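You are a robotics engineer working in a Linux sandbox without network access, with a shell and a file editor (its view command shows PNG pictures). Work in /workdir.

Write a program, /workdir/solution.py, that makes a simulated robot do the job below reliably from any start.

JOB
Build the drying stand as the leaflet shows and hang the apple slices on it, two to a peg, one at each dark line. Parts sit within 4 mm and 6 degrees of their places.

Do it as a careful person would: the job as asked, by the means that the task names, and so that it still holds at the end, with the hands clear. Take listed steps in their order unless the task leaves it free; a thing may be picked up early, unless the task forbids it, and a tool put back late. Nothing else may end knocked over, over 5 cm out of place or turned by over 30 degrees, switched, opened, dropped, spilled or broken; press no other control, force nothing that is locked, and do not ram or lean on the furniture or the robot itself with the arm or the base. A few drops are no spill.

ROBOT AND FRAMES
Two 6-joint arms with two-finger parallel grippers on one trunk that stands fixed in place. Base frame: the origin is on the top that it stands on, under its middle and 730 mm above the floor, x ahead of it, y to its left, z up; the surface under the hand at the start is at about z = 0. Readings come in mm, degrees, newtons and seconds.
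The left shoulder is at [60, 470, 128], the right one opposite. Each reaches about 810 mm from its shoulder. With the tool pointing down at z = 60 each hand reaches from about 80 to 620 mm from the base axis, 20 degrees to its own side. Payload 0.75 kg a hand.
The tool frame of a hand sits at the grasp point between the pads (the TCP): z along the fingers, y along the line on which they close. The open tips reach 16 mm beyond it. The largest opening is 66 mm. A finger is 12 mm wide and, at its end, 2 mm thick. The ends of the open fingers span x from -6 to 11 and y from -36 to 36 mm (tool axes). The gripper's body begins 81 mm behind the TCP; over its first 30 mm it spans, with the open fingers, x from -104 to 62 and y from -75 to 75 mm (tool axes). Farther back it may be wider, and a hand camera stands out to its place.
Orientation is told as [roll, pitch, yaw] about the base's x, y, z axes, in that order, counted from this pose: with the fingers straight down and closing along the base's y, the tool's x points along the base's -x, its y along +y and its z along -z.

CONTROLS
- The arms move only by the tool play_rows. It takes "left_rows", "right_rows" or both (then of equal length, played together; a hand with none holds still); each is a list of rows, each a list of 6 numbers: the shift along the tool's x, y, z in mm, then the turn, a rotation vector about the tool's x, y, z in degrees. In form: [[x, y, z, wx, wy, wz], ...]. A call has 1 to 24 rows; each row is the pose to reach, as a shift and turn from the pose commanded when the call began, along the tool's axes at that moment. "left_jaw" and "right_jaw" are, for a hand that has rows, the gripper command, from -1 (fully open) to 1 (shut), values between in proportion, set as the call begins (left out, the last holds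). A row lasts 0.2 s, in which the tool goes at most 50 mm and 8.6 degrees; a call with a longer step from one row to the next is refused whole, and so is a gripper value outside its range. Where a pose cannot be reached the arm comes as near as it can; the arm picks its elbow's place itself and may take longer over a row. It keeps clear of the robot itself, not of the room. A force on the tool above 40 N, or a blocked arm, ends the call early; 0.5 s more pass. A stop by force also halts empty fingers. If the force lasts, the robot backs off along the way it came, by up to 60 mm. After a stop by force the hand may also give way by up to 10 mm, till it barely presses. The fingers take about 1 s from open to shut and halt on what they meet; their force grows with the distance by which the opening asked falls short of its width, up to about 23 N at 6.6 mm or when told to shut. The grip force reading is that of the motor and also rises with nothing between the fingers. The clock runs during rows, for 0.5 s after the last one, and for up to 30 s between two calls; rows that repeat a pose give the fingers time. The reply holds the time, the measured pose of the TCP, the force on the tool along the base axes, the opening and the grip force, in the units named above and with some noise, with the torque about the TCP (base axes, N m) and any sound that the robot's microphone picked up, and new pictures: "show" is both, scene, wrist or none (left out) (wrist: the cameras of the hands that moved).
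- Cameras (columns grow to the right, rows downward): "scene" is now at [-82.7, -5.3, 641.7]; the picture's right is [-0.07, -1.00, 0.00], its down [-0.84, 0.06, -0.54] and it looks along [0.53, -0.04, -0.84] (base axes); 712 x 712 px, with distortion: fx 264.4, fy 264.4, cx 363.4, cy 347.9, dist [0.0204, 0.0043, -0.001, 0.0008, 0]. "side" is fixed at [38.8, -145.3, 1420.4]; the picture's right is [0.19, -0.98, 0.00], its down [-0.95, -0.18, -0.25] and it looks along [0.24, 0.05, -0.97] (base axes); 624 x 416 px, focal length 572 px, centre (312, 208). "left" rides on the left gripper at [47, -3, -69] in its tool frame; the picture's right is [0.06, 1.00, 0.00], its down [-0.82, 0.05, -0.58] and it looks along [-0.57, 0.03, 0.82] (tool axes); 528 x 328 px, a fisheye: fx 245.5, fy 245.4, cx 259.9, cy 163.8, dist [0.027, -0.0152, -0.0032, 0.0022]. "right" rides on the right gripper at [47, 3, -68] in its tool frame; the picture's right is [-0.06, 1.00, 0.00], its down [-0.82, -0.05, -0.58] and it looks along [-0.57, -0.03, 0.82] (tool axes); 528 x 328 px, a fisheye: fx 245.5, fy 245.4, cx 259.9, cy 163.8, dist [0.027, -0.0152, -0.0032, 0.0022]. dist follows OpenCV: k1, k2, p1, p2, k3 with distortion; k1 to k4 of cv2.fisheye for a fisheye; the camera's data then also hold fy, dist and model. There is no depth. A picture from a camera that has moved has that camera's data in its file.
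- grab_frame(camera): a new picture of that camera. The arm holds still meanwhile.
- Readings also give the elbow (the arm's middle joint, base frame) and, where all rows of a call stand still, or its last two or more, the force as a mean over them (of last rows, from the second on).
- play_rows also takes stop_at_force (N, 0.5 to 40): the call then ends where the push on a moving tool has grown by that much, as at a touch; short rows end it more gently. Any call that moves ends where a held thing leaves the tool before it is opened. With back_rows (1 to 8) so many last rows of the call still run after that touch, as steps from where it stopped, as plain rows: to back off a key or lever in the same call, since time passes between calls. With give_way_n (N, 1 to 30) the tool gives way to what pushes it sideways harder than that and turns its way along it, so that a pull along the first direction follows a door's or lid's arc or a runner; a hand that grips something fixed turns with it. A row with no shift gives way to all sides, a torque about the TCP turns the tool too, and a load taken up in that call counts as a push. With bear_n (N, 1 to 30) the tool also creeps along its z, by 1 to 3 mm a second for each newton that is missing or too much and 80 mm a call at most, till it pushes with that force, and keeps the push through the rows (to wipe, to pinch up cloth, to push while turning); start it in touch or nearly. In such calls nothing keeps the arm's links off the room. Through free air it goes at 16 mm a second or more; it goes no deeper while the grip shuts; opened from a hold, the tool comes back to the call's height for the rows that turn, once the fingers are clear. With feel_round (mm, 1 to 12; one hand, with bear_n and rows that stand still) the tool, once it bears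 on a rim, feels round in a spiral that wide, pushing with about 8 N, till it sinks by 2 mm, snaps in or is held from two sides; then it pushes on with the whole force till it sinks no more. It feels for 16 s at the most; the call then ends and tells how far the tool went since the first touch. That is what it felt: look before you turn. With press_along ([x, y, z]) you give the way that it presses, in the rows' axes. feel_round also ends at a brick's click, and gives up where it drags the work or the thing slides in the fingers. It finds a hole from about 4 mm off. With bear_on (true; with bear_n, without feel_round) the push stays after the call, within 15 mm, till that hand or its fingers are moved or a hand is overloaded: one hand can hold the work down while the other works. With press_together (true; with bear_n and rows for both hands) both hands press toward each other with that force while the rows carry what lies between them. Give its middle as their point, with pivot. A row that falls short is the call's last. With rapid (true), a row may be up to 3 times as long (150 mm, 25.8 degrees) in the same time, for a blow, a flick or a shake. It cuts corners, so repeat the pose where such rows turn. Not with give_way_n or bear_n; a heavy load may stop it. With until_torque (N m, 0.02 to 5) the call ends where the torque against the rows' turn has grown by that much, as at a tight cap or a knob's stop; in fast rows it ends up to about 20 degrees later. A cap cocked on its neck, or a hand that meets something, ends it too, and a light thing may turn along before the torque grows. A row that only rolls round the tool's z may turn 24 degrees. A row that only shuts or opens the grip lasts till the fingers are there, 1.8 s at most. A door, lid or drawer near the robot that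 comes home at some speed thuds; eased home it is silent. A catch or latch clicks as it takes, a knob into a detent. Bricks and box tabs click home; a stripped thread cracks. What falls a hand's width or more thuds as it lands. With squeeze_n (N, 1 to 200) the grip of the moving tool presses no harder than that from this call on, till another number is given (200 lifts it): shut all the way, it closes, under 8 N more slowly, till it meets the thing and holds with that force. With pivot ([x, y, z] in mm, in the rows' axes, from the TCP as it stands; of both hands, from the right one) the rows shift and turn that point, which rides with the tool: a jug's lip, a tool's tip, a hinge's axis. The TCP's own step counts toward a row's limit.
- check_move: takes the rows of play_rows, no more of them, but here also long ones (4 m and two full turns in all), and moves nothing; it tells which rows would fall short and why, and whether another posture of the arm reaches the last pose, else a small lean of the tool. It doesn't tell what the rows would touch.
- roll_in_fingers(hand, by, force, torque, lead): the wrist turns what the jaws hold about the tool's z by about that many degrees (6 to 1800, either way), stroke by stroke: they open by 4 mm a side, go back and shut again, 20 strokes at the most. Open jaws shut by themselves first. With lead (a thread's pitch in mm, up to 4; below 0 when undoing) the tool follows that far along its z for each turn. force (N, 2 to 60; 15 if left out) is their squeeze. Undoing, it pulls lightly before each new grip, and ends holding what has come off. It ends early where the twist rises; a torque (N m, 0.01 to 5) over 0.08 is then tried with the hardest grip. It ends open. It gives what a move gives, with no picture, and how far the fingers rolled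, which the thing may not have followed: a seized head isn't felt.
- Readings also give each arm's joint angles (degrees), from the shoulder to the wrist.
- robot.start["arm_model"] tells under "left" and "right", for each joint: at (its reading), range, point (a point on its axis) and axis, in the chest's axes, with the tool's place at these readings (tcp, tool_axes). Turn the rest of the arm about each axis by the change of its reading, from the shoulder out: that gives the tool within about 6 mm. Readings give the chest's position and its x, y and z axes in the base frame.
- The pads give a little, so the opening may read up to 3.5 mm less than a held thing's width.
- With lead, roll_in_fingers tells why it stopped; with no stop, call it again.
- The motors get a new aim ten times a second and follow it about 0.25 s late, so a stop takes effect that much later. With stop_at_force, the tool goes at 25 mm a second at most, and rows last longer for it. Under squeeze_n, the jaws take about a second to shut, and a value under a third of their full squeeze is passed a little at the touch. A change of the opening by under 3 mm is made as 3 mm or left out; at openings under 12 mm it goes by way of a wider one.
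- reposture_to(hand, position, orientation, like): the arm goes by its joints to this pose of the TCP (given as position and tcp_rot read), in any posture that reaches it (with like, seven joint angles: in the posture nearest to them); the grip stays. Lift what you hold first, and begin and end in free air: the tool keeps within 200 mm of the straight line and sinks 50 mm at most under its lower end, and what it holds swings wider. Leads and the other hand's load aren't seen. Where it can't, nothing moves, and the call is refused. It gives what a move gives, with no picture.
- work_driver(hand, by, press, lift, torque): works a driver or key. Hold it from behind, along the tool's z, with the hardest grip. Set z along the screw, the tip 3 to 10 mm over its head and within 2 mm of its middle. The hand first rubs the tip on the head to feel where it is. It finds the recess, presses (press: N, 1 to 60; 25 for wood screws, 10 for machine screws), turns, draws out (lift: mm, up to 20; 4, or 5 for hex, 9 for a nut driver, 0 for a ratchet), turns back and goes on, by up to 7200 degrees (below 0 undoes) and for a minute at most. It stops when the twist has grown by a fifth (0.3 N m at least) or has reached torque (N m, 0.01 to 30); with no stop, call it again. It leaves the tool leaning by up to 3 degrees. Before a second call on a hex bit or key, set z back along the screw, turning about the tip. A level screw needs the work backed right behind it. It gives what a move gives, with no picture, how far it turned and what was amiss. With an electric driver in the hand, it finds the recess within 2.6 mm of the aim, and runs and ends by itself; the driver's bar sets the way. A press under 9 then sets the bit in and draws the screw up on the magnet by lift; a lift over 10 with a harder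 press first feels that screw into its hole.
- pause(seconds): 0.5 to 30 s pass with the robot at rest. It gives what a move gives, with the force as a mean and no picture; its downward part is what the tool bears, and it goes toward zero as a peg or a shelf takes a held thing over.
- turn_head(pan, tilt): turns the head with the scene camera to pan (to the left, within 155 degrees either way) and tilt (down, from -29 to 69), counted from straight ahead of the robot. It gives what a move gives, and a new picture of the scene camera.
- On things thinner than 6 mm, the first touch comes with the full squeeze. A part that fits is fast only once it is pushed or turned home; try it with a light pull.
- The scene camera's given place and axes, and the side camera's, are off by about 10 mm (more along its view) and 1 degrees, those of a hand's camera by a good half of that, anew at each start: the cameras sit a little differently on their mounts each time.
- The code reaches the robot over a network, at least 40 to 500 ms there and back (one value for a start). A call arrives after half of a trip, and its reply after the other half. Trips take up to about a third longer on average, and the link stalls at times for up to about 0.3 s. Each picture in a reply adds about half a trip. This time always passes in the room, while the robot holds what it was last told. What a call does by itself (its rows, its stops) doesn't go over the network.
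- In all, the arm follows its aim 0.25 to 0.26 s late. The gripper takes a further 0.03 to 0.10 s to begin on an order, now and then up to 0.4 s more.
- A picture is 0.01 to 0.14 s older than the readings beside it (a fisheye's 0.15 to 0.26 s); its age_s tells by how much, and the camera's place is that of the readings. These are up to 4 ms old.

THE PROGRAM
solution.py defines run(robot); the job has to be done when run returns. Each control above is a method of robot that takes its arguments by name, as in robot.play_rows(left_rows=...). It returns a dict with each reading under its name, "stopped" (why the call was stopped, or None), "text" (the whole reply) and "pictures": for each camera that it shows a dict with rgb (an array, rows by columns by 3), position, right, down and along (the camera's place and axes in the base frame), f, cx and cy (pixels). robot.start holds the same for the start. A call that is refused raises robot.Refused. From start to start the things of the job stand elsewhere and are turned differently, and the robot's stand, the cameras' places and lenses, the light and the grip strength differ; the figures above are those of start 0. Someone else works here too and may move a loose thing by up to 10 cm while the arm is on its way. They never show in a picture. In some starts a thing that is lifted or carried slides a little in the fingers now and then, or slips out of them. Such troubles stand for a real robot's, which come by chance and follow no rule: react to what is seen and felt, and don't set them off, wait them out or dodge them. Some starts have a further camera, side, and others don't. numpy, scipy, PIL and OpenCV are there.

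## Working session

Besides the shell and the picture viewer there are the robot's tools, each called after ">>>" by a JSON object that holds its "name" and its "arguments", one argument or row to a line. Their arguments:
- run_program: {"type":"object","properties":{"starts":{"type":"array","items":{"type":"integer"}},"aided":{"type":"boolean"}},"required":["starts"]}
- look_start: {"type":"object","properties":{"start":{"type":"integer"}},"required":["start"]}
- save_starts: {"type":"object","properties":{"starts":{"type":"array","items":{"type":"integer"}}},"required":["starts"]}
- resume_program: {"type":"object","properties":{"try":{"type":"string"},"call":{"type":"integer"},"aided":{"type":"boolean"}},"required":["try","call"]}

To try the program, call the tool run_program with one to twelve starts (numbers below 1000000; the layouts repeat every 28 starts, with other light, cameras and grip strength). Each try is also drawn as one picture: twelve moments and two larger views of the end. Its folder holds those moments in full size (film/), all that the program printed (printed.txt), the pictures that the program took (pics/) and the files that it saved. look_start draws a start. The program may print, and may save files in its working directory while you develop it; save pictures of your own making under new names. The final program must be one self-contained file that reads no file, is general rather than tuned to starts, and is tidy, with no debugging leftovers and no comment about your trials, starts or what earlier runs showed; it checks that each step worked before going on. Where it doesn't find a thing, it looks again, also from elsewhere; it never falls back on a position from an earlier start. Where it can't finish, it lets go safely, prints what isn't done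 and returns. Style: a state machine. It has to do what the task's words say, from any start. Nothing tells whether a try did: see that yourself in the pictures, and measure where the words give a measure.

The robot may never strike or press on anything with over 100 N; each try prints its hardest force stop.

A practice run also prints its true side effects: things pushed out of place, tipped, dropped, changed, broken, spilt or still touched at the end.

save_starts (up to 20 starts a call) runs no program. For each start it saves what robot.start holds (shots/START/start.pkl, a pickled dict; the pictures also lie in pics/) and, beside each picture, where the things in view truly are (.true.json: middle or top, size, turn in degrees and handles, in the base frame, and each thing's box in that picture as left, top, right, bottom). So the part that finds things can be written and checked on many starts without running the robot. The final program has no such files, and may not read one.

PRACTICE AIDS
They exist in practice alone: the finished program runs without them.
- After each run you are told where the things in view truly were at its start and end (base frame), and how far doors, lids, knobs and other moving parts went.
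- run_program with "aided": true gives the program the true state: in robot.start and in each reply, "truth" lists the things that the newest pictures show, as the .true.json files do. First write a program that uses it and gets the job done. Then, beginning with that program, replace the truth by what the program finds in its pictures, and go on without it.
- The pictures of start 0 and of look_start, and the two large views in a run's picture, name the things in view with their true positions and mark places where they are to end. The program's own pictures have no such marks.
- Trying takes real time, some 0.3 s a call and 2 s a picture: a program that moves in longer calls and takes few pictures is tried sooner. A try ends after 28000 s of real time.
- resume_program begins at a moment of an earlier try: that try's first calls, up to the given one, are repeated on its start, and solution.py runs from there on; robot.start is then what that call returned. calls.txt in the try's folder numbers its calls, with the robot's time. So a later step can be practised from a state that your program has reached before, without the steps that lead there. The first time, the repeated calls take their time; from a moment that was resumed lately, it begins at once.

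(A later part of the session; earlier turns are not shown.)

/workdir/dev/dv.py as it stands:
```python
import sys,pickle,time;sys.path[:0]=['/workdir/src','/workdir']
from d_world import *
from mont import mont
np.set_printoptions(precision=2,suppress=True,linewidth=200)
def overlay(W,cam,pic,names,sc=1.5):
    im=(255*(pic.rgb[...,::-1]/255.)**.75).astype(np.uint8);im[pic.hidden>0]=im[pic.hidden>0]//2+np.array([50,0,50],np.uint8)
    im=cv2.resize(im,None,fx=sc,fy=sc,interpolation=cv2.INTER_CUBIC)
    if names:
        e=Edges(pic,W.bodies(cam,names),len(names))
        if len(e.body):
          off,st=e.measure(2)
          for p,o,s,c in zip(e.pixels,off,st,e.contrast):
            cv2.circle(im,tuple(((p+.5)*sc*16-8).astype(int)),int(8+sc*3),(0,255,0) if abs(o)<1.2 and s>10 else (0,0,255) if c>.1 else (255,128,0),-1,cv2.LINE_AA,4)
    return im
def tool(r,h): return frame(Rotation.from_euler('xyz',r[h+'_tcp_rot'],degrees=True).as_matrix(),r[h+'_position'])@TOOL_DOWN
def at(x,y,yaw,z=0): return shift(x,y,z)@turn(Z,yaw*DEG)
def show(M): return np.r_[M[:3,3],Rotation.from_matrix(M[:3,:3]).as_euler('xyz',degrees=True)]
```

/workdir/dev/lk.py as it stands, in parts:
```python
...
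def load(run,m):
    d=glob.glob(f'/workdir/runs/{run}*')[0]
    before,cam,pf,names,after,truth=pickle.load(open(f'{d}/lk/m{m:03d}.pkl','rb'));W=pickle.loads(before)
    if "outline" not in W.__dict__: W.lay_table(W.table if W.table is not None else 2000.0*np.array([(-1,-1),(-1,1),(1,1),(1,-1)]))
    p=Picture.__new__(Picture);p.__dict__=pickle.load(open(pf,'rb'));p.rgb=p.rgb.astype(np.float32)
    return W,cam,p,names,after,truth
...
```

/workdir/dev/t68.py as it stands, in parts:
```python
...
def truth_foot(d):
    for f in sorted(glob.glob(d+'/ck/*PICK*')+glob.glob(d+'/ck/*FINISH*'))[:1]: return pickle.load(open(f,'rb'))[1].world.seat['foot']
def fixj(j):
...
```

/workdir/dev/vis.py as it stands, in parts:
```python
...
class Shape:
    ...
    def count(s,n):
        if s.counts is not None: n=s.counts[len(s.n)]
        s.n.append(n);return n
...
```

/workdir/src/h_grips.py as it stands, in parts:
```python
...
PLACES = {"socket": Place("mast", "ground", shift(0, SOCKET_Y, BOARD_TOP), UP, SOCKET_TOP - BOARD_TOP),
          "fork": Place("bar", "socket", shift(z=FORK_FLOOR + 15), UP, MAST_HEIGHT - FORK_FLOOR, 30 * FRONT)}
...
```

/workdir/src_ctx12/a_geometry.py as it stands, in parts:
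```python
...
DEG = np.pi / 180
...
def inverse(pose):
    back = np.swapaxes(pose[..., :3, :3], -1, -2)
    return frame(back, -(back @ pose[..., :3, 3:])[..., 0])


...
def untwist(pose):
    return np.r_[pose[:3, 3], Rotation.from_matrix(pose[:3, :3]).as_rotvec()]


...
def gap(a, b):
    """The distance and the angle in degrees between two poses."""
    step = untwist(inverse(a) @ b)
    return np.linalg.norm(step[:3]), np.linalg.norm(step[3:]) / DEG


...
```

```bash
cd /workdir; ls runs | grep 037; cat runs/037_start146/printed.txt; ls runs/037_start146/pics | grep png | awk -F_ '{print $1"_"$2}' | tr '\n' ' ' | tail -c 3000; cat dev/stub.py; cat dev/hook.py
```

```text
037_start139
037_start141
037_start142
037_start143
037_start144
037_start145
037_start146
037_start147
037_start148
037_start149
037_start152
037_start153
Trouble in CHECK: the mast doesn't show at its place
Trouble in SEEK: the bar is nowhere to be seen
Trouble in SEEK: the peg1 is nowhere to be seen
Trouble in SEEK: the peg1 is nowhere to be seen
Trouble in SEEK: the peg1 is nowhere to be seen
Trouble in SEEK: the peg3 is nowhere to be seen
Trouble in SEEK: the peg3 is nowhere to be seen
Trouble in SEEK: the peg3 is nowhere to be seen
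Trouble in SEEK: the peg3 is nowhere to be seen
Trouble in SEEK: the peg3 is nowhere to be seen
Trouble in PICK: no hand can bring a mast to the socket
Not done: socket, fork, hole 1, hole 2, hole 3, hole 4, inner line of peg 3, inner line of peg 1, inner line of peg 4, inner line of peg 2, outer line of peg 3, outer line of peg 1, outer line of peg 4, outer line of peg 2
png 357_scene.png 360_right.png 362_right.png 365_right.png 368_right.png 371_right.png 374_right.png 376_right.png 378_right.png 380_right.png 383_right.png 385_right.png 389_right.png 391_right.png 393_right.png 396_right.png 399_scene.png 404_scene.png 405_scene.png 408_right.png 410_right.png 412_right.png 415_right.png 417_right.png 420_right.png 422_right.png 424_right.png 426_right.png 428_right.png 430_right.png 432_right.png 435_scene.png 437_right.png 439_right.png 441_right.png 443_right.png 445_right.png 447_right.png 451_scene.png 454_right.png 456_right.png 459_right.png 462_right.png 464_right.png 467_right.png 470_right.png 472_right.png 475_right.png 477_right.png 479_right.png 481_right.png 483_right.png 486_right.png 489_right.png 492_scene.png 496_scene.png 497_scene.png 499_right.png 502_right.png 504_right.png 506_right.png 508_right.png 512_right.png 514_right.png 517_right.png 519_right.png 521_right.png 524_right.png 526_right.png 529_right.png 531_right.png 535_right.png 538_scene.png 543_scene.png 544_scene.png 547_right.png 549_right.png 551_right.png 553_right.png 555_right.png 557_right.png 559_right.png 561_right.png 565_right.png 570_right.png 573_right.png 576_right.png 578_right.png 580_right.png 582_right.png 585_scene.png 590_scene.png 591_scene.png 594_right.png 596_right.png 598_right.png 600_right.png 602_right.png 604_right.png 606_right.png 608_right.png 610_right.png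 612_scene.png 615_right.png 617_right.png 619_right.png 621_scene.png 624_right.png 626_right.png 628_right.png 630_right.png 632_right.png 634_right.png 636_right.png 638_right.png 642_right.png 644_right.png 647_right.png 650_right.png 652_right.png 654_right.png 657_right.png 660_scene.png 665_scene.png 666_scene.png 668_right.png 670_right.png 673_right.png 675_right.png 677_right.png 679_right.png 681_right.png 683_right.png 687_right.png 691_right.png 694_right.png 696_right.png 698_right.png 700_right.png 702_right.png 705_scene.png 709_scene.png 710_scene.png 712_right.png 714_right.png 717_right.png 719_right.png 721_right.png 723_right.png 726_right.png 728_right.png 731_right.png 733_right.png 735_right.png 738_right.png 740_right.png 743_right.png 745_right.png 748_scene.png 752_scene.png 753_scene.png 755_right.png 757_right.png 760_right.png 762_right.png 764_right.png 766_right.png 768_right.png 770_right.png 774_right.png 778_right.png 780_right.png 782_right.png 786_right.png 788_right.png 790_right.png 793_scene.png 798_scene.png 799_scene.png 802_right.png 804_right.png 806_right.png 808_right.png 810_right.png 812_right.png 814_right.png 816_right.png 820_right.png 822_right.png 824_right.png 827_right.png 829_right.png 831_right.png 834_right.png 837_scene.png 842_scene.png 843_scene.png 845_right.png 847_right.png 850_right.png 852_right.png 854_right.png 856_right.png 859_scene.png 862_right.png 864_right.png 866_right.png 868_right.png 870_right.png 872_right.png 875_scene.png 878_right.png 880_right.png 883_right.png import sys
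sys.path.insert(0, '/workdir/dev')
import hook


def run(robot):
    hook.run(robot)
"""development wrapper: checkpoints, look dumps, terse log"""
import sys,os,glob,pickle,time,traceback
sys.path[:0]=['/workdir/src','/workdir/dev','/workdir']
import numpy as np, i_job as J
from dv import overlay,show
import cv2
class Rec:
    def __init__(s,r): s.r=r;s.start=r.start;s.Refused=r.Refused;s.n=0;s.log=[];s.clock=r.start['clock'];s.truth=None
    def __getattr__(s,name):
        f=getattr(s.r,name)
        def g(**k):
            r=f(**k);s.n+=1;s.clock=r.get('clock',s.clock)
            if r.get('truth'): s.truth=r['truth']
            s.log.append((s.n,name,k,{a:b for a,b in r.items() if a not in('pictures','arm_model')}));return r
        return g
F=None
def P(*a): print(*a,file=F);F.flush()
def run(robot,stop=None,dump=True,tweak=None):
    global F
    F=open('log.txt','w');rec=Rec(robot);job=None;os.makedirs('ck',exist_ok=True);os.makedirs('lk',exist_ok=True)
    if robot.start['clock']>0.05:
        for f in sorted(glob.glob('/workdir/runs/*/ck/*.pkl'),key=os.path.getmtime,reverse=True):
            if abs(float(f.split('_')[-1][:-4])-robot.start['clock'])<0.06:
                rec.n,job=pickle.load(open(f,'rb'))
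                if np.allclose(job.body.reply['right_position'],robot.start.get('right_position',job.body.reply['right_position']),atol=1): break
                job=None
        if job is None: print('no checkpoint',robot.start['clock']);return
        job.body.robot=rec;P('resumed',f)
    else: job=J.Job(rec)
    m0=J.World.match;cnt=[0]
    def match(W,cam,pic,names,*a,**k):
        before=pickle.dumps(W) if dump else None;t=time.time()
        sup=m0(W,cam,pic,names,*a,**k);cnt[0]+=1
        P('   m%d c%d %s'%(cnt[0],rec.n,cam[0]),' '.join('%s:%.2f'%(n.replace('slice','s').replace('peg','p'),v) for n,v in sup.items()))
        if dump and (not a or dump>1):
            if not hasattr(pic,'file'):
                pic.file=os.path.abspath('lk/p%03d.pkl'%cnt[0]);d=dict(pic.__dict__,blurred={},rgb=pic.rgb.astype(np.uint8));pickle.dump(d,open(pic.file,'wb'))
            pickle.dump((before,cam,pic.file,names,{k:v for k,v in zip('p s e'.split(),W.state()[:3])},rec.truth),open('lk/m%03d.pkl'%cnt[0],'wb'))
        return sup
    J.World.match=match;J.print=P
    l0=J.Drive.learn
    def learn(d,b,a,mv):
        e=J.untwist(J.inverse(J.forward(d.hand,d.aim))@J.forward(d.hand,a))
        P('      c%d %s moved %.1f miss %.2f mm %.2f deg'%(rec.n,d.hand[0],J.gap(J.forward(d.hand,b),J.forward(d.hand,a))[0],np.linalg.norm(e[:3]),np.linalg.norm(e[3:])/J.DEG),((a-d.aim)/J.DEG).round(2),d.way.astype(int));l0(d,b,a,mv)
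    J.Drive.learn=learn
    def offset(j): return J.untwist(J.inverse(j.world.pose(j.base)@j.place.seat)@j.world.pose(j.part)@J.inverse(j.plan.copy)@J.shift(*J.TIPS[j.place.kind]))/np.repeat([1,J.DEG],3)-np.r_[J.TIPS[j.place.kind],0,0,0]
    g0=J.Job.gauge
    def gauge(j):
        r=g0(j);P('    ',offset(j).round(1),j.body.reply[j.hand+'_wrist_force']);return r
    J.Job.gauge=gauge
    l1=J.Job.locate
    def locate(j,h):
        r=l1(j,h);P('seated' if r>=J.IN_PLACE else 'unseen',(J.untwist(J.inverse(j.place.seat)@j.world.seat[j.part])/np.repeat([1,J.DEG],3)).round(1));return r
    J.Job.locate=locate
    if tweak: tweak(job)
    t0=time.time()
    try:
        while job.state!=J.State.DONE:
            job.body.robot=None;job.picture=None;job.body.reply={k:v for k,v in job.body.reply.items() if k!='pictures' or job.state==J.State.PREPARE}
            pickle.dump((rec.n,job),open('ck/%04d_%s_%.1f.pkl'%(rec.n,job.state.name,rec.clock),'wb'));job.body.robot=rec
            P('== c%d t%.0f real%.0f %s %s %s %s'%(rec.n,rec.clock,time.time()-t0,job.state.name,job.part,job.goal,job.hand))
            if stop and stop(job): break
            if job.state in(J.State.PUSH,J.State.THREAD): P('push',offset(job).round(1))
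            job.step()
    except Exception: P(traceback.format_exc());print(traceback.format_exc()[-400:])
    pickle.dump(rec.log,open('calls.pkl','wb'))
    P('undone',job.undone());print('undone',job.undone(),'end',job.state.name,len(job.filled)-1,'calls',rec.n,'real %.0f'%(time.time()-t0))
```

```bash
cd /workdir; ls runs/037_start146/pics | grep png | awk -F_ '$1>300 && $1<360' | tr '\n' ' '; echo; sed -n 300,365p runs/037_start146/calls.txt | cut -c1-120; cat dev/dv.py | head -60
```

```text
305_right.png 309_right.png 311_right.png 315_right.png 318_right.png 320_right.png 322_right.png 326_right.png 329_right.png 332_right.png 339_scene.png 340_scene.png 342_right.png 344_right.png 347_right.png 350_right.png 352_right.png 354_right.png 357_scene.png 
300 728.7 s play_rows
301 729.7 s play_rows
302 731.6 s play_rows
303 732.6 s play_rows
304 737.1 s play_rows
305 738.1 s play_rows
306 760.0 s play_rows
307 761.0 s play_rows
308 761.4 s grab_frame
309 768.6 s play_rows
310 769.5 s play_rows
311 770.5 s play_rows
312 775.0 s play_rows
313 776.0 s play_rows
314 782.4 s play_rows
315 785.2 s play_rows
316 786.2 s play_rows
317 805.0 s play_rows
318 806.0 s play_rows
319 812.0 s play_rows
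320 813.1 s play_rows
321 814.1 s play_rows
322 820.0 s play_rows
323 821.0 s play_rows
324 822.0 s play_rows
325 835.0 s play_rows
326 836.0 s play_rows
327 837.9 s play_rows
328 838.9 s play_rows
329 842.3 s play_rows
330 843.4 s play_rows
331 858.3 s play_rows
332 859.4 s play_rows
333 861.2 s play_rows
334 862.3 s play_rows
335 868.3 s play_rows
336 873.9 s play_rows
337 876.1 s play_rows
338 877.1 s play_rows
339 891.2 s play_rows
340 892.2 s play_rows
341 897.7 s play_rows
342 898.7 s play_rows
343 904.2 s play_rows
344 905.4 s play_rows
345 919.1 s play_rows
346 920.5 s play_rows
347 922.0 s turn_head
348 924.0 s play_rows
349 929.6 s play_rows
350 930.6 s play_rows
351 932.4 s play_rows
352 932.7 s grab_frame
353 933.7 s grab_frame
354 940.9 s play_rows
355 941.9 s play_rows
356 942.9 s play_rows
357 947.3 s play_rows
358 948.2 s play_rows
359 953.4 s play_rows
360 954.4 s play_rows
361 974.5 s play_rows
362 976.8 s play_rows
363 977.8 s play_rows
364 979.6 s play_rows
365 980.6 s play_rows
import sys,pickle,time;sys.path[:0]=['/workdir/src','/workdir']
from d_world import *
from mont import mont
np.set_printoptions(precision=2,suppress=True,linewidth=200)
def overlay(W,cam,pic,names,sc=1.5):
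    im=(255*(pic.rgb[...,::-1]/255.)**.75).astype(np.uint8);im[pic.hidden>0]=im[pic.hidden>0]//2+np.array([50,0,50],np.uint8)
    im=cv2.resize(im,None,fx=sc,fy=sc,interpolation=cv2.INTER_CUBIC)
    if names:
        e=Edges(pic,W.bodies(cam,names),len(names))
        if len(e.body):
          off,st=e.measure(2)
          for p,o,s,c in zip(e.pixels,off,st,e.contrast):
            cv2.circle(im,tuple(((p+.5)*sc*16-8).astype(int)),int(8+sc*3),(0,255,0) if abs(o)<1.2 and s>10 else (0,0,255) if c>.1 else (255,128,0),-1,cv2.LINE_AA,4)
    return im
def tool(r,h): return frame(Rotation.from_euler('xyz',r[h+'_tcp_rot'],degrees=True).as_matrix(),r[h+'_position'])@TOOL_DOWN
def at(x,y,yaw,z=0): return shift(x,y,z)@turn(Z,yaw*DEG)
def show(M): return np.r_[M[:3,3],Rotation.from_matrix(M[:3,:3]).as_euler('xyz',degrees=True)]
```

```bash
cd /workdir; ls runs/037_start146/pics | grep png | awk -F_ '$1>230 && $1<360' | tr '\n' ' '; echo; grep -n -E "grab_frame|turn_head" runs/037_start146/calls.txt | head -20; cat mont.py; cat runs/037_start146/pics/339_scene.json | head -40
```

```text
232_right.png 244_right.png 249_right.png 251_right.png 254_right.png 257_right.png 259_right.png 262_right.png 264_right.png 268_right.png 274_left.png 276_left.png 283_left.png 288_left.png 292_right.png 294_right.png 305_right.png 309_right.png 311_right.png 315_right.png 318_right.png 320_right.png 322_right.png 326_right.png 329_right.png 332_right.png 339_scene.png 340_scene.png 342_right.png 344_right.png 347_right.png 350_right.png 352_right.png 354_right.png 357_scene.png 
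5:5 11.7 s turn_head
6:6 12.1 s grab_frame
291:291 682.6 s grab_frame
292:292 683.7 s grab_frame
308:308 761.4 s grab_frame
347:347 922.0 s turn_head
352:352 932.7 s grab_frame
353:353 933.7 s grab_frame
381:381 1056.0 s grab_frame
396:396 1115.3 s grab_frame
435:435 1263.2 s turn_head
439:439 1272.1 s grab_frame
440:440 1273.2 s grab_frame
479:479 1425.5 s turn_head
484:484 1437.3 s grab_frame
485:485 1438.4 s grab_frame
525:525 1588.7 s turn_head
530:530 1600.4 s grab_frame
531:531 1601.4 s grab_frame
552:552 1680.5 s grab_frame
import sys, cv2, numpy as np
def mont(files, out, cols, scale=1.0, crop=None, labels=None):
    ims=[]
    for i,f in enumerate(files):
        im=cv2.imread(f) if isinstance(f,str) else f
        if crop: im=im[crop[1]:crop[3],crop[0]:crop[2]]
        im=cv2.resize(im,None,fx=scale,fy=scale,interpolation=cv2.INTER_CUBIC if scale>1 else cv2.INTER_AREA)
        lab=labels[i] if labels else (f[-28:] if isinstance(f,str) else str(i))
        cv2.putText(im,lab,(3,12),0,0.4,(0,0,0),3);cv2.putText(im,lab,(3,12),0,0.4,(0,255,255),1)
        ims.append(im)
    h=max(i.shape[0] for i in ims); w=max(i.shape[1] for i in ims)
    rows=(len(ims)+cols-1)//cols
    M=np.zeros((rows*h,cols*w,3),np.uint8)
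    for k,im in enumerate(ims):
        M[(k//cols)*h:(k//cols)*h+im.shape[0],(k%cols)*w:(k%cols)*w+im.shape[1]]=im
    cv2.imwrite(out,M)
if __name__=='__main__':
    mont(sys.argv[4:],sys.argv[1],int(sys.argv[2]),float(sys.argv[3]))
{"position": [-90.1, -0.0, 634.7], "right": [0.0003, -1.0, 0.0], "down": [-0.8913, -0.0003, -0.4535], "along": [0.4535, 0.0002, -0.8913], "f": 317.6, "cx": 363.4, "cy": 347.9, "fy": 317.5, "dist": [0.0204, 0.0043, -0.001, 0.0008, 0], "model": "radial", "age_s": 0.041}
```

```bash
cd /workdir; P=runs/037_start146/pics; python mont.py v/a.png 3 1.1 $P/311_right.png $P/315_right.png $P/318_right.png $P/320_right.png $P/322_right.png $P/326_right.png $P/329_right.png $P/332_right.png $P/342_right.png $P/344_right.png $P/347_right.png $P/350_right.png
```

```text
(no output)
```

View /workdir/v/a.png

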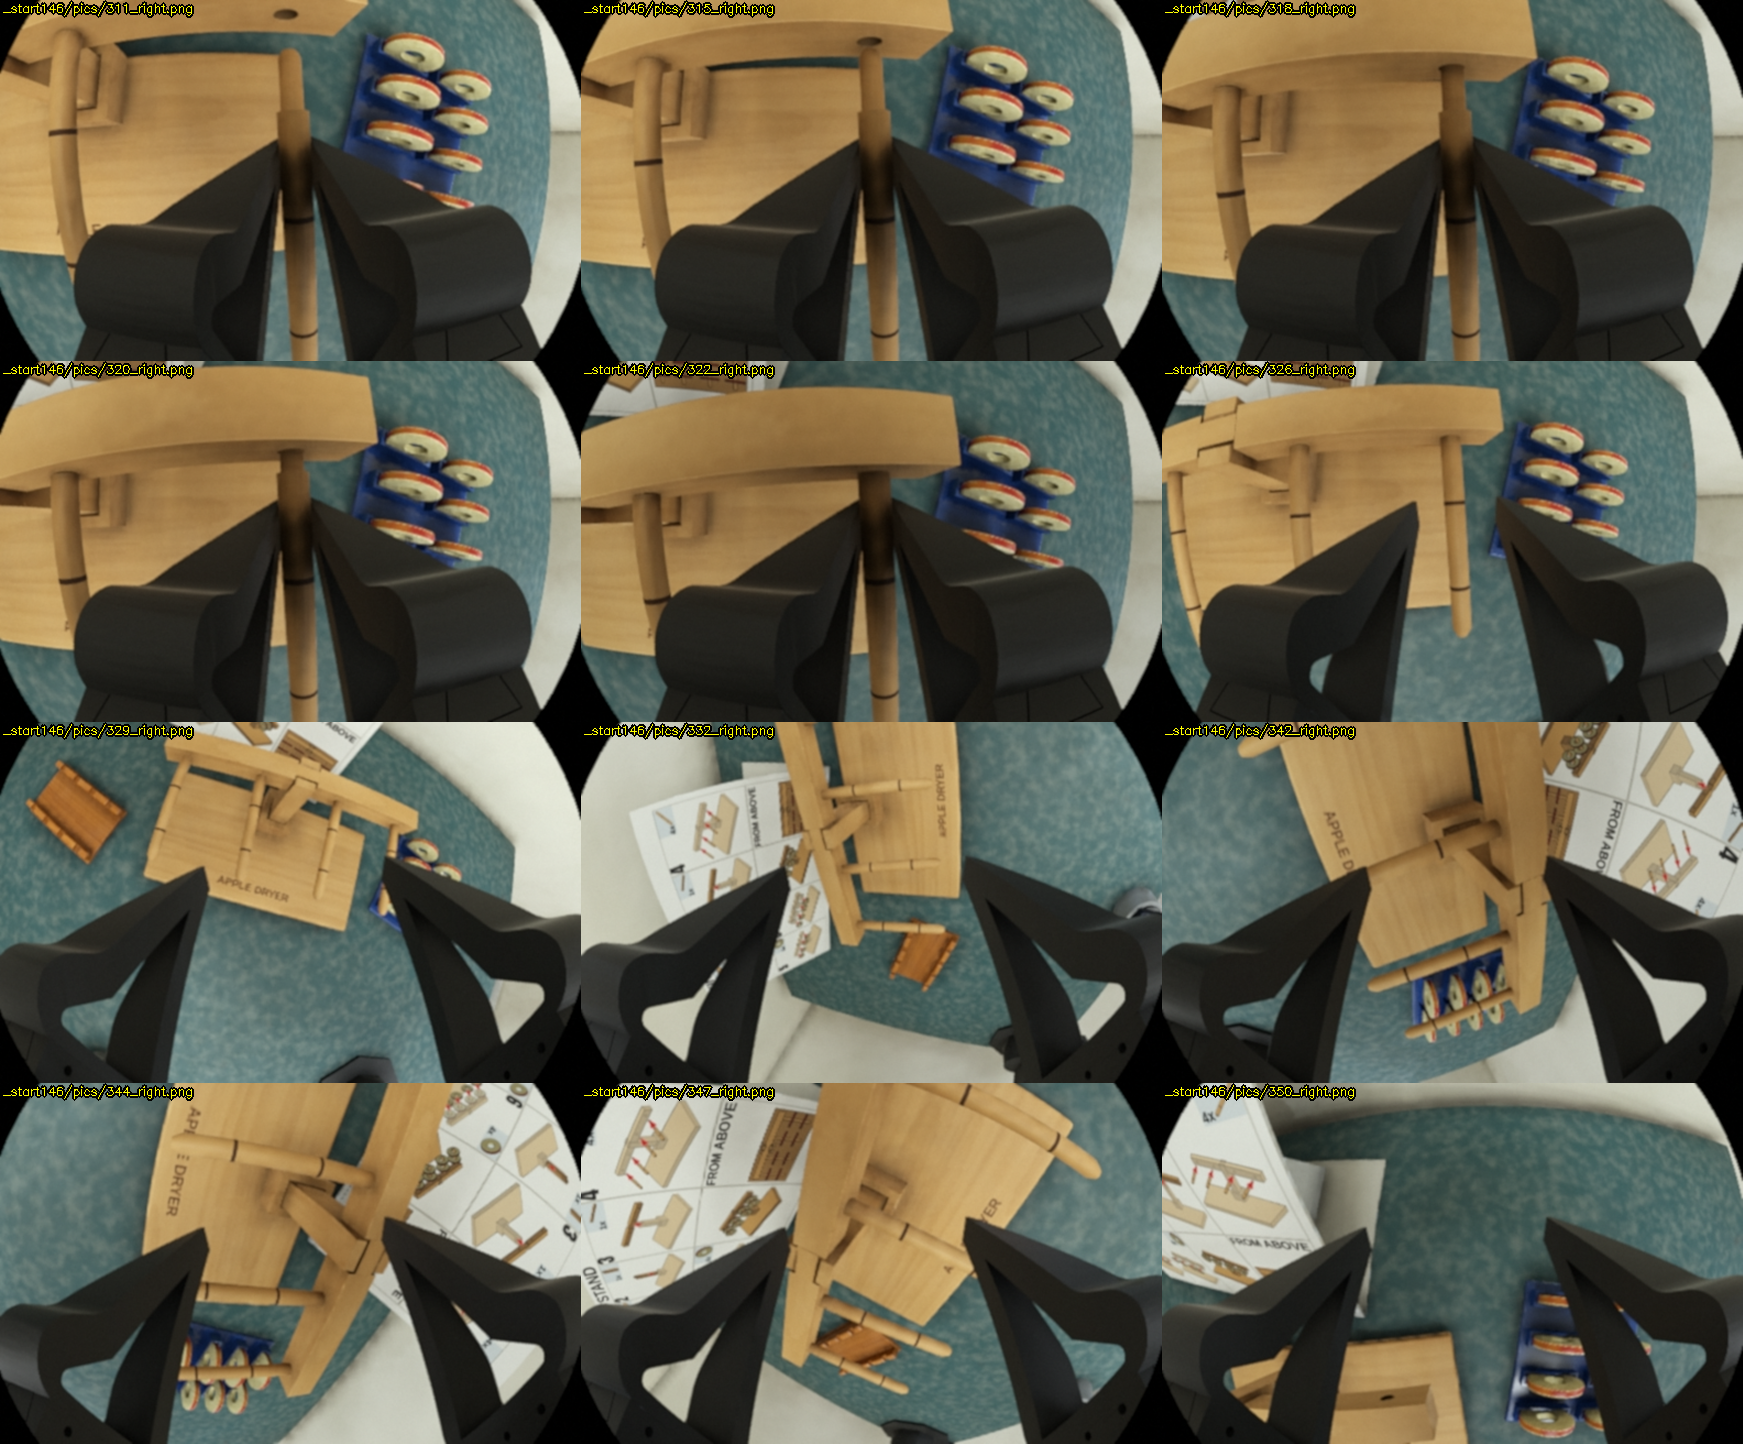

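```bash
cd /workdir; cat src/f_plan.py; grep -n "def plan_view" -A32 src/*.py | cut -d- -f3- | head -60
```

```text
from e_search import *

# ---------------------------------------------------------------- planning moves

ROOMY = 40
TRAVEL_MARGIN = 22
JOINT_LEVERS = np.array([500, 500, 400, 150, 200, 100])
BODY_BALLS = np.array([(x, y, -88, 22) for x in (-15, 15) for y in (-60, -30, 0, 30, 60)]
                      + [(-5, 0, -120, 38), (0, 0, -160, 46), (0, 0, -200, 48), (-90, 0, -118, 34),
                         (-50, 0, -125, 25), (52, 0, -78, 19), (42, 0, -100, 24)], float)
LINK_BALLS = {1: np.array([(0, 0, z, 50) for z in (215, 290)], float),
              2: np.array([(x, 0, 0, 50) for x in (0, 60, 120, 180, 240)], float)}


def gripper_balls(opening):
    """Balls (x, y, z, radius) that fill the gripper."""
    balls = [(22, 17, -52, 12)]
    for depth in (1.5, 7, 15, 26, 41, 59, 76):
        (x0, x1), y = finger_section(depth)
        radius = np.ptp(y) / 2
        balls += [(x, np.mean(y), 16 - depth, radius) for x in np.linspace(x0 + radius, x1 - radius, 3)]
    balls = np.array(balls) + (0, opening / 2, 0, 0)
    return np.r_[balls, balls * (1, -1, 1, 1), BODY_BALLS]


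def load_balls(shape, seat):
    """Balls that cover a held thing."""
    size = np.ptp(shape.bounds, axis=0)
    counts = np.ceil(size / max(size.min(), 12) - 0.3).astype(int)
    cells = (np.array(list(np.ndindex(*counts))) + 0.5) * size / counts + shape.bounds[0]
    return np.c_[carry(seat, cells), np.full(len(cells), 0.7 * (size / counts).max())]


class Space:
    """The free room of one arm, with its fingers opened so far and with what it holds."""

    def __init__(self, world, hand, opening, ignore=(), other_arm=True):
        self.hand, self.wall = hand, world.table.bounds[1, X]
        held = world.children(hand)
        self.balls = np.concatenate([gripper_balls(opening)] + [
            load_balls(SHAPES[kind_of(name)], world.seat[name]) for name in held if name not in ignore])
        names = [name for name in world.things() if name not in held and name not in ignore]
        self.bodies = [(SHAPES[kind_of(name)], pose) for name, pose in zip(names, world.poses(names))]
        self.bodies += [(TRUNK_SHAPE, np.eye(4))] + (world.arm_bodies(OTHER[hand]) if other_arm else [])

    def clearance(self, joints):
        """For each posture: the least distance to anything, ROOMY at the most."""
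        frames = links(self.hand, joints)
        parts = [(frames[-1], self.balls)] + [(frames[link], balls) for link, balls in LINK_BALLS.items()]
        centres = np.concatenate([carry(pose, balls[:, :3]) for pose, balls in parts], -2)
        radii = np.concatenate([balls[:, 3] for _, balls in parts]) + 0 * centres[..., Z]
        free = np.minimum(np.minimum(centres[..., Z], self.wall - centres[..., X]) - radii, ROOMY)
        for shape, pose in self.bodies:
            local = carry(inverse(pose), centres)
            near = np.maximum(shape.bounds[0] - local, local - shape.bounds[1]).max(-1) < radii + free
            free[near] = np.minimum(free[near], shape.distance(local[near]) - radii[near])
        return free.min(-1)

    def route(self, start, goal):
        """Postures from start to goal with free straight ways between them; None if there are none."""
        ends = np.array([start, goal])
        slack = np.minimum(self.clearance(ends), TRAVEL_MARGIN) - 2
        tools = forward(self.hand, ends)
        raised = solve(self.hand, np.concatenate([shift(z=np.array([40, 90, 160])) @ tools[:, None],
                                                  tools[:, None] @ shift(z=np.array([-40, -90]))], 1)).reshape(-1, 6)
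        for count, widening in ((0, 0.15), (60, 0.15), (200, 0.1), (200, 0.05), (300, 0.02)):
            blend = start + RANDOM.uniform(0, 1, (count, 1)) * (goal - start)
            nodes = np.r_[raised, blend + RANDOM.normal((0, -15, 0, 0, 0, 0), (20, 20, 20, 15, 20, 30), (count, 6)) * DEG]
            if count:
                nodes = np.r_[nodes, self.way_out(start), self.way_out(goal)]
            nodes = np.r_[ends, nodes[(leeway(nodes) > 0) & self.roomy(nodes, ends, slack, widening)]]
            tightness = (ROOMY - self.clearance(nodes)) / 8 * (count > 0)
            apart = np.linalg.norm((nodes[:, None] - nodes) * JOINT_LEVERS, axis=-1)
            costs, proved = 30 + apart * (1 + tightness[:, None] + tightness), set()
            for _ in range(150):
                lengths, before = dijkstra(costs, indices=0, return_predecessors=True)
                if np.isinf(lengths[1]):
                    break
                chain = [1]
                while chain[0]:
                    chain.insert(0, before[chain[0]])
                for a, b in set(zip(chain, chain[1:])) - proved:
                    steps = int(apart[a, b] / 12) + 2
                    if not self.roomy(np.linspace(nodes[a], nodes[b], steps), ends, slack, widening).all():
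                        costs[a, b] = np.inf
                        break
                    proved.add((a, b))
                else:
                    return nodes[chain]
        return None

    def way_out(self, joints):
        """Postures that lead out of a tight spot, step by step toward more room."""
        way = [joints]
        for _ in range(8):
            tries = way[-1] + 25 * unit(RANDOM.normal(size=(60, 6))) / JOINT_LEVERS
            from_end = np.linalg.norm((tries - joints) * JOINT_LEVERS, axis=1)
            way.append(tries[np.argmax(self.clearance(tries) + 0.1 * from_end + 10 * np.minimum(leeway(tries), 0))])
        return way[1:]

    def roomy(self, postures, ends, slack, widening):
        """Which postures keep the margin; it may be smaller only near the ends of the whole route."""
        from_ends = np.linalg.norm((postures[:, None] - ends) * JOINT_LEVERS, axis=-1)
        return self.clearance(postures) >= np.minimum((slack + widening * from_ends).min(1), TRAVEL_MARGIN)
src/h_grips.py:215:def plan_view(world, hand, point, distance, side):
    """A tool pose whose camera sees a point from that far, and as nearly as may be from that side."""
    sights = ATTITUDES[:, :3, :3] @ SIGHT
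    tools = frame(position=point - distance * sights) @ ATTITUDES @ shift(*-world.seat[hand + " camera"][:3, 3])
    space = Space(world, hand, world.opening[hand])
    costs = (rate(space, tools[:, None], (TRAVEL_MARGIN + 8,)) + 20 * (1 + sights @ unit(np.array(side, float)))
             + np.linalg.norm((solve(hand, tools) - world.joints[hand]) * JOINT_LEVERS, axis=1) / 300)
    for best in np.argsort(costs)[:40]:
        eye = shift(*(distance * sights[best] - point))
        depth, _ = cast([(shape, eye @ pose) for shape, pose in space.bodies], sights[best][None])
        if np.isfinite(costs[best]) and depth[0] > distance - 50:
            return tools[best]
    return None


def plan_meeting(world, giver, name, held, grip):
    """Where two hands best meet with a part: the giver's tool pose and the taker's symmetric copy of its grip."""
    taker, kind = OTHER[giver], kind_of(name)
    holds = world.seat[name] @ SYMMETRIES[kind] @ grip.pose
    crowded = crowding(kind, held)[[other is grip for other in GRIPS[kind]]][0]
    spots = shift(*np.array(list(itertools.product((260, 340), (-60, 60), (250, 310)))).T)
    gives = (spots[:, None] @ ATTITUDES).reshape(-1, 4, 4)
    costs = rate(Space(world, giver, world.opening[giver], other_arm=False), gives[:, None], (30,))
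    chosen = np.argsort(costs)[:300]
    gives, costs = gives[chosen], costs[chosen, None] + crowded
    takes = (gives[:, None] @ holds)[np.isfinite(costs)]
    costs[np.isfinite(costs)] += rate(Space(world, taker, grip.opening, [name], other_arm=False),
                                      np.stack([takes, takes @ shift(z=-60)], 1), (25, 25))
    best, copy = np.unravel_index(costs.argmin(), costs.shape)
    return (gives[best], SYMMETRIES[kind][copy]) if np.isfinite(costs[best, copy]) else None
```

```bash
cd /workdir; ls runs/037_start147; cat runs/037_start147/printed.txt; P=runs/037_start147/pics; F=$(ls $P/*.png | tail -9); python mont.py v/b.png 3 1.1 $F
```

```text
calls.txt
film
film.png
pics
printed.txt
solution.py
Not done: hole 3
```

View /workdir/v/b.png

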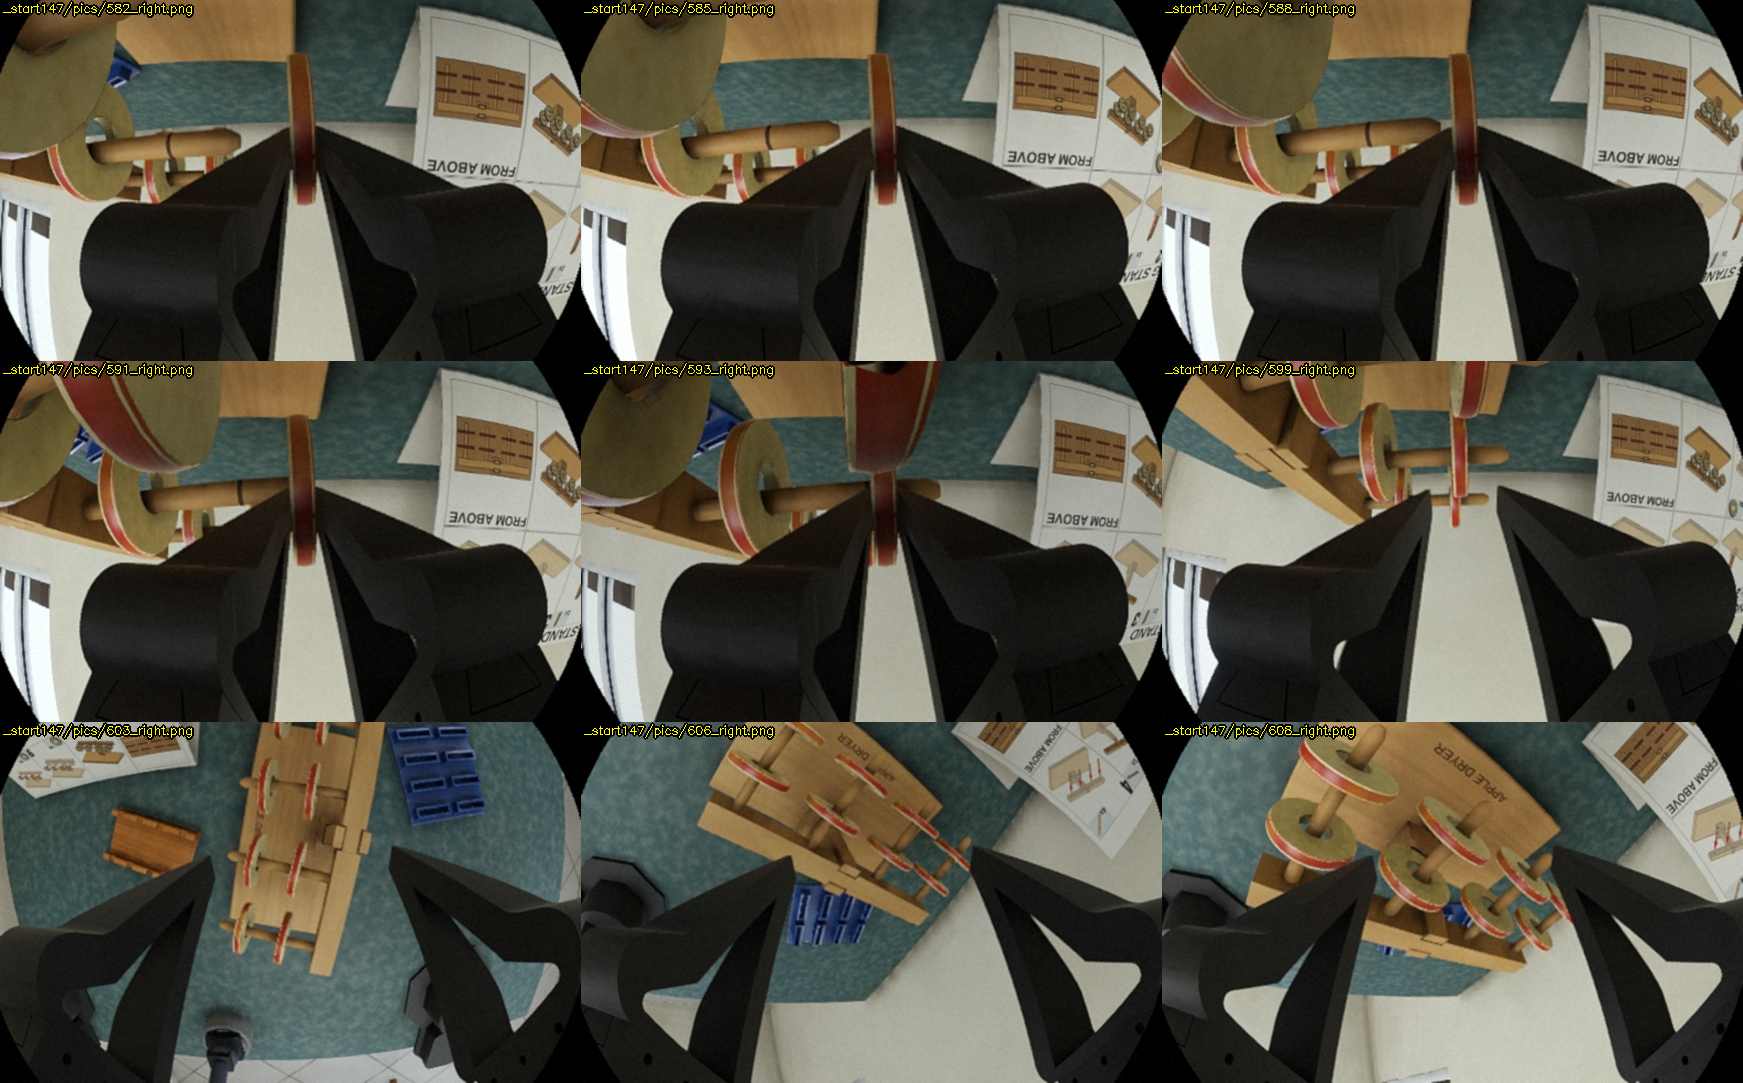

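```bash
cd /workdir/dev; cat > t90.py <<'E'
from dv import *
import glob,i_job as J
rows=[]
for d in sorted(glob.glob('/workdir/runs/03[356]_start*')):
    f=sorted(glob.glob(d+'/ck/*FINISH*'))
    if not f: continue
    try: n,job=pickle.load(open(f[-1],'rb'))
    except Exception as e: print(d,e);continue
    W=job.world
    s=d[-12:]
    for g in job.order[:6]:
        if g in job.filled:
            e=untwist(inverse(J.PLACES[g].seat)@W.seat[job.filled[g]])/np.repeat([1,DEG],3)
            dist,ang=gap(J.PLACES[g].seat,W.seat[job.filled[g]])
            s+=' | %.1f %.1f(%.1f)'%(dist,ang,e[3])
    sl=np.array([gap(J.PLACES[g].seat,W.seat[job.filled[g]]) for g in job.order[6:] if g in job.filled])
    print(s,sl.max(0).round(1),[os.path.basename(c).split('_')[1] for c in sorted(glob.glob(d+'/ck/*'))].count('CHECK') if (os:=__import__('os')) else 0)
E
python t90.py
```

```text
033_start108 | 1.4 1.6(1.6) | 0.4 1.9(1.9) | 1.4 3.5(3.4) | 1.6 3.4(3.1) | 1.6 3.3(3.2) | 1.4 3.2(2.9) [1.8 2.3] 3
033_start109 | 2.1 1.8(1.8) | 0.6 2.3(2.3) | 0.7 2.8(2.7) | 1.5 3.1(2.4) | 1.0 3.0(2.7) | 2.2 2.8(2.8) [3.1 1.7] 1
033_start110 | 2.0 1.7(1.7) | 0.2 2.5(2.5) | 1.6 2.9(2.4) | 1.3 2.1(1.8) | 0.8 2.3(2.3) | 1.0 3.0(2.9) [2.9 2.2] 4
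033_start111 | 1.3 1.8(1.8) | 0.7 2.4(2.4) | 1.0 2.7(2.6) | 1.7 3.1(2.7) | 2.1 3.6(2.9) | 1.3 2.3(2.2) [1.9 1.9] 2
033_start112 | 1.5 1.4(1.4) | 0.4 2.1(2.0) | 1.2 3.8(3.2) | 1.2 2.5(2.5) | 2.2 4.0(3.4) | 1.5 2.9(2.9) [3.  1.6] 2
033_start113 | 1.3 2.0(2.0) | 0.6 2.4(2.4) | 1.5 3.9(3.2) | 1.3 3.6(3.2) | 1.4 2.9(2.8) | 1.0 3.1(3.1) [2.3 2.4] 0
033_start114 | 2.6 1.7(1.5) | 0.7 2.6(2.5) | 2.0 3.7(3.7) | 2.0 3.3(3.2) | 1.8 3.4(2.6) | 1.6 3.2(2.3) [2.9 2.8] 2
033_start115 | 1.9 2.0(2.0) | 0.5 2.5(2.5) | 0.8 2.6(2.0) | 0.9 2.3(2.2) | 0.6 2.2(2.2) | 1.0 2.3(2.2) [2.2 2.9] 4
033_start116 | 1.5 1.5(1.5) | 0.5 2.7(2.7) | 1.9 3.1(2.5) | 1.5 4.0(3.3) | 1.7 2.8(2.3) | 1.7 2.8(2.7) [3.  2.5] 2
033_start117 | 1.2 1.8(1.8) | 0.4 2.1(2.1) | 1.7 3.0(2.8) | 1.7 3.5(3.5) | 1.9 4.1(3.3) | 0.9 2.3(2.3) [2.2 1.7] 2
033_start118 | 1.4 2.0(2.0) | 0.9 2.3(2.3) | 1.4 4.2(3.5) | 0.9 3.7(3.4) | 1.4 2.6(2.5) | 2.4 2.9(2.7) [2.1 3. ] 3
033_start119 | 1.0 1.2(1.2) | 0.3 2.5(2.5) | 1.3 2.8(2.6) | 0.9 2.9(2.9) | 2.1 4.2(4.0) | 0.9 2.6(2.6) [2.1 1.7] 2
035_start120 | 1.5 1.9(1.8) | 0.6 2.3(2.2) | 0.8 3.6(3.3) | 1.4 3.3(2.9) | 1.1 3.5(2.8) | 2.1 3.3(3.2) [2.4 1.6] 0
035_start121 | 1.6 1.8(1.8) | 0.7 2.4(2.4) | 1.6 2.1(2.1) | 1.6 2.2(2.0) | 2.1 3.8(3.6) | 1.5 2.5(2.2) [2.2 2.4] 2
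035_start122 | 1.2 1.7(1.7) | 0.4 2.4(2.4) | 2.2 3.7(2.8) | 1.1 2.9(2.5) | 1.0 2.6(2.6) | 1.1 2.7(2.5) [2.4 2.2] 2
035_start123 | 0.8 1.1(0.9) | 0.5 1.6(1.6) | 2.1 3.4(3.2) | 1.4 4.3(4.1) | 0.9 3.7(2.6) | 1.0 2.4(2.2) [2.1 7. ] 0
035_start124 | 1.5 2.0(2.0) | 0.2 2.4(2.4) | 2.6 2.7(2.5) | 2.2 2.3(2.3) | 1.4 3.1(2.7) | 0.9 2.5(2.3) [2.7 2. ] 4
035_start125 | 0.9 1.7(1.7) | 0.5 1.7(1.7) | 2.0 4.0(3.3) | 1.4 3.4(3.4) | 1.4 3.9(3.3) | 1.3 4.2(3.5) [2.2 2.2] 5
035_start126 | 1.6 1.6(1.6) | 0.5 2.4(2.3) | 1.5 2.7(2.5) | 1.1 3.4(2.6) | 1.1 2.4(2.4) | 0.9 2.2(2.2) [2.2 2.6] 6
035_start127 | 1.7 1.7(1.5) | 0.7 2.3(2.2) | 0.7 3.6(3.2) | 2.1 3.9(3.7) | 2.0 3.0(3.0) | 1.7 3.6(3.6) [2.8 2.8] 1
035_start128 | 1.5 1.8(1.8) | 0.8 2.2(2.2) | 1.3 3.0(2.9) | 1.2 2.4(2.3) | 0.9 2.8(2.4) | 1.7 2.3(2.2) [2.7 2. ] 1
035_start129 | 1.3 1.8(1.8) | 0.5 2.6(2.6) | 2.7 3.2(2.8) | 1.5 2.2(2.2) | 0.6 2.7(2.4) | 2.3 2.5(2.1) [2.6 2.5] 3
035_start130 | 1.8 2.2(2.1) | 0.6 2.0(1.9) | 0.7 3.4(3.1) | 1.1 2.7(2.4) | 1.6 3.9(3.4) | 1.5 3.2(3.2) [2.6 2.2] 3
035_start131 | 1.6 1.4(1.4) | 0.9 3.0(3.0) | 0.9 2.4(2.4) | 1.3 3.4(2.6) | 0.6 2.9(2.9) | 1.3 2.6(2.6) [2.3 2.9] 0
036_start123 | 1.2 1.4(1.4) | 0.6 2.1(2.1) | 1.2 3.0(2.9) | 1.1 3.3(3.3) | 1.5 3.8(3.1) | 1.6 4.2(3.7) [2.7 1.1] 1
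036_start132 | 0.8 1.5(1.4) | 0.5 2.2(2.1) | 1.3 3.5(2.9) | 0.9 2.9(2.9) | 1.6 3.3(3.1) | 0.9 3.2(3.0) [2.4 1.8] 3
036_start133 | 1.2 1.8(1.7) | 0.3 2.6(2.6) | 1.7 4.2(3.3) | 1.1 3.2(3.2) | 1.7 3.5(3.4) | 0.9 3.5(3.2) [2.3 2.4] 0
036_start134 | 1.6 2.0(1.9) | 1.0 2.5(2.4) | 1.6 1.7(1.6) | 1.3 2.5(2.4) | 0.9 3.2(3.1) | 1.1 3.1(2.6) [2.6 2.4] 0
036_start135 | 0.9 1.6(1.6) | 0.5 2.1(2.1) | 1.0 2.8(2.8) | 0.8 3.3(2.9) | 3.0 5.8(4.5) | 1.2 3.1(3.0) [2.8 1.4] 3
036_start136 | 1.4 1.6(1.6) | 0.8 1.6(1.6) | 1.5 4.2(4.1) | 1.9 4.5(4.3) | 2.0 4.1(3.7) | 1.9 4.3(4.3) [2.8 2.3] 0
036_start137 | 1.9 1.6(1.6) | 0.5 2.2(2.1) | 1.2 3.0(2.9) | 1.3 2.9(2.7) | 1.4 3.1(2.8) | 2.0 3.3(3.2) [2.6 1. ] 3
036_start138 | 2.2 2.0(2.0) | 0.8 2.6(2.5) | 1.6 5.0(2.8) | 0.8 4.6(4.5) | 1.6 4.4(4.3) | 1.1 3.4(3.0) [3.6 4.7] 4
036_start140 | 1.4 1.6(1.5) | 0.7 2.2(2.2) | 1.7 3.0(2.9) | 1.4 2.9(2.7) | 1.2 2.6(2.5) | 1.7 3.0(2.9) [2.6 2.5] 2
036_start150 | 2.0 1.8(1.8) | 0.4 2.8(2.8) | 1.7 3.1(2.6) | 1.3 3.5(2.8) | 0.7 2.8(2.8) | 0.8 3.0(2.9) [2.3 2.5] 0
036_start151 | 1.1 1.7(1.6) | 0.2 2.1(2.1) | 1.2 2.7(2.7) | 0.7 3.4(2.9) | 1.2 3.9(3.5) | 1.0 3.5(3.3) [2.7 4.5] 1
036_start155 | 1.6 1.8(1.7) | 0.5 1.9(1.7) | 0.8 3.5(3.1) | 2.2 3.6(3.3) | 1.4 2.8(2.8) | 1.5 3.1(3.1) [2.8 1.5] 1
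```

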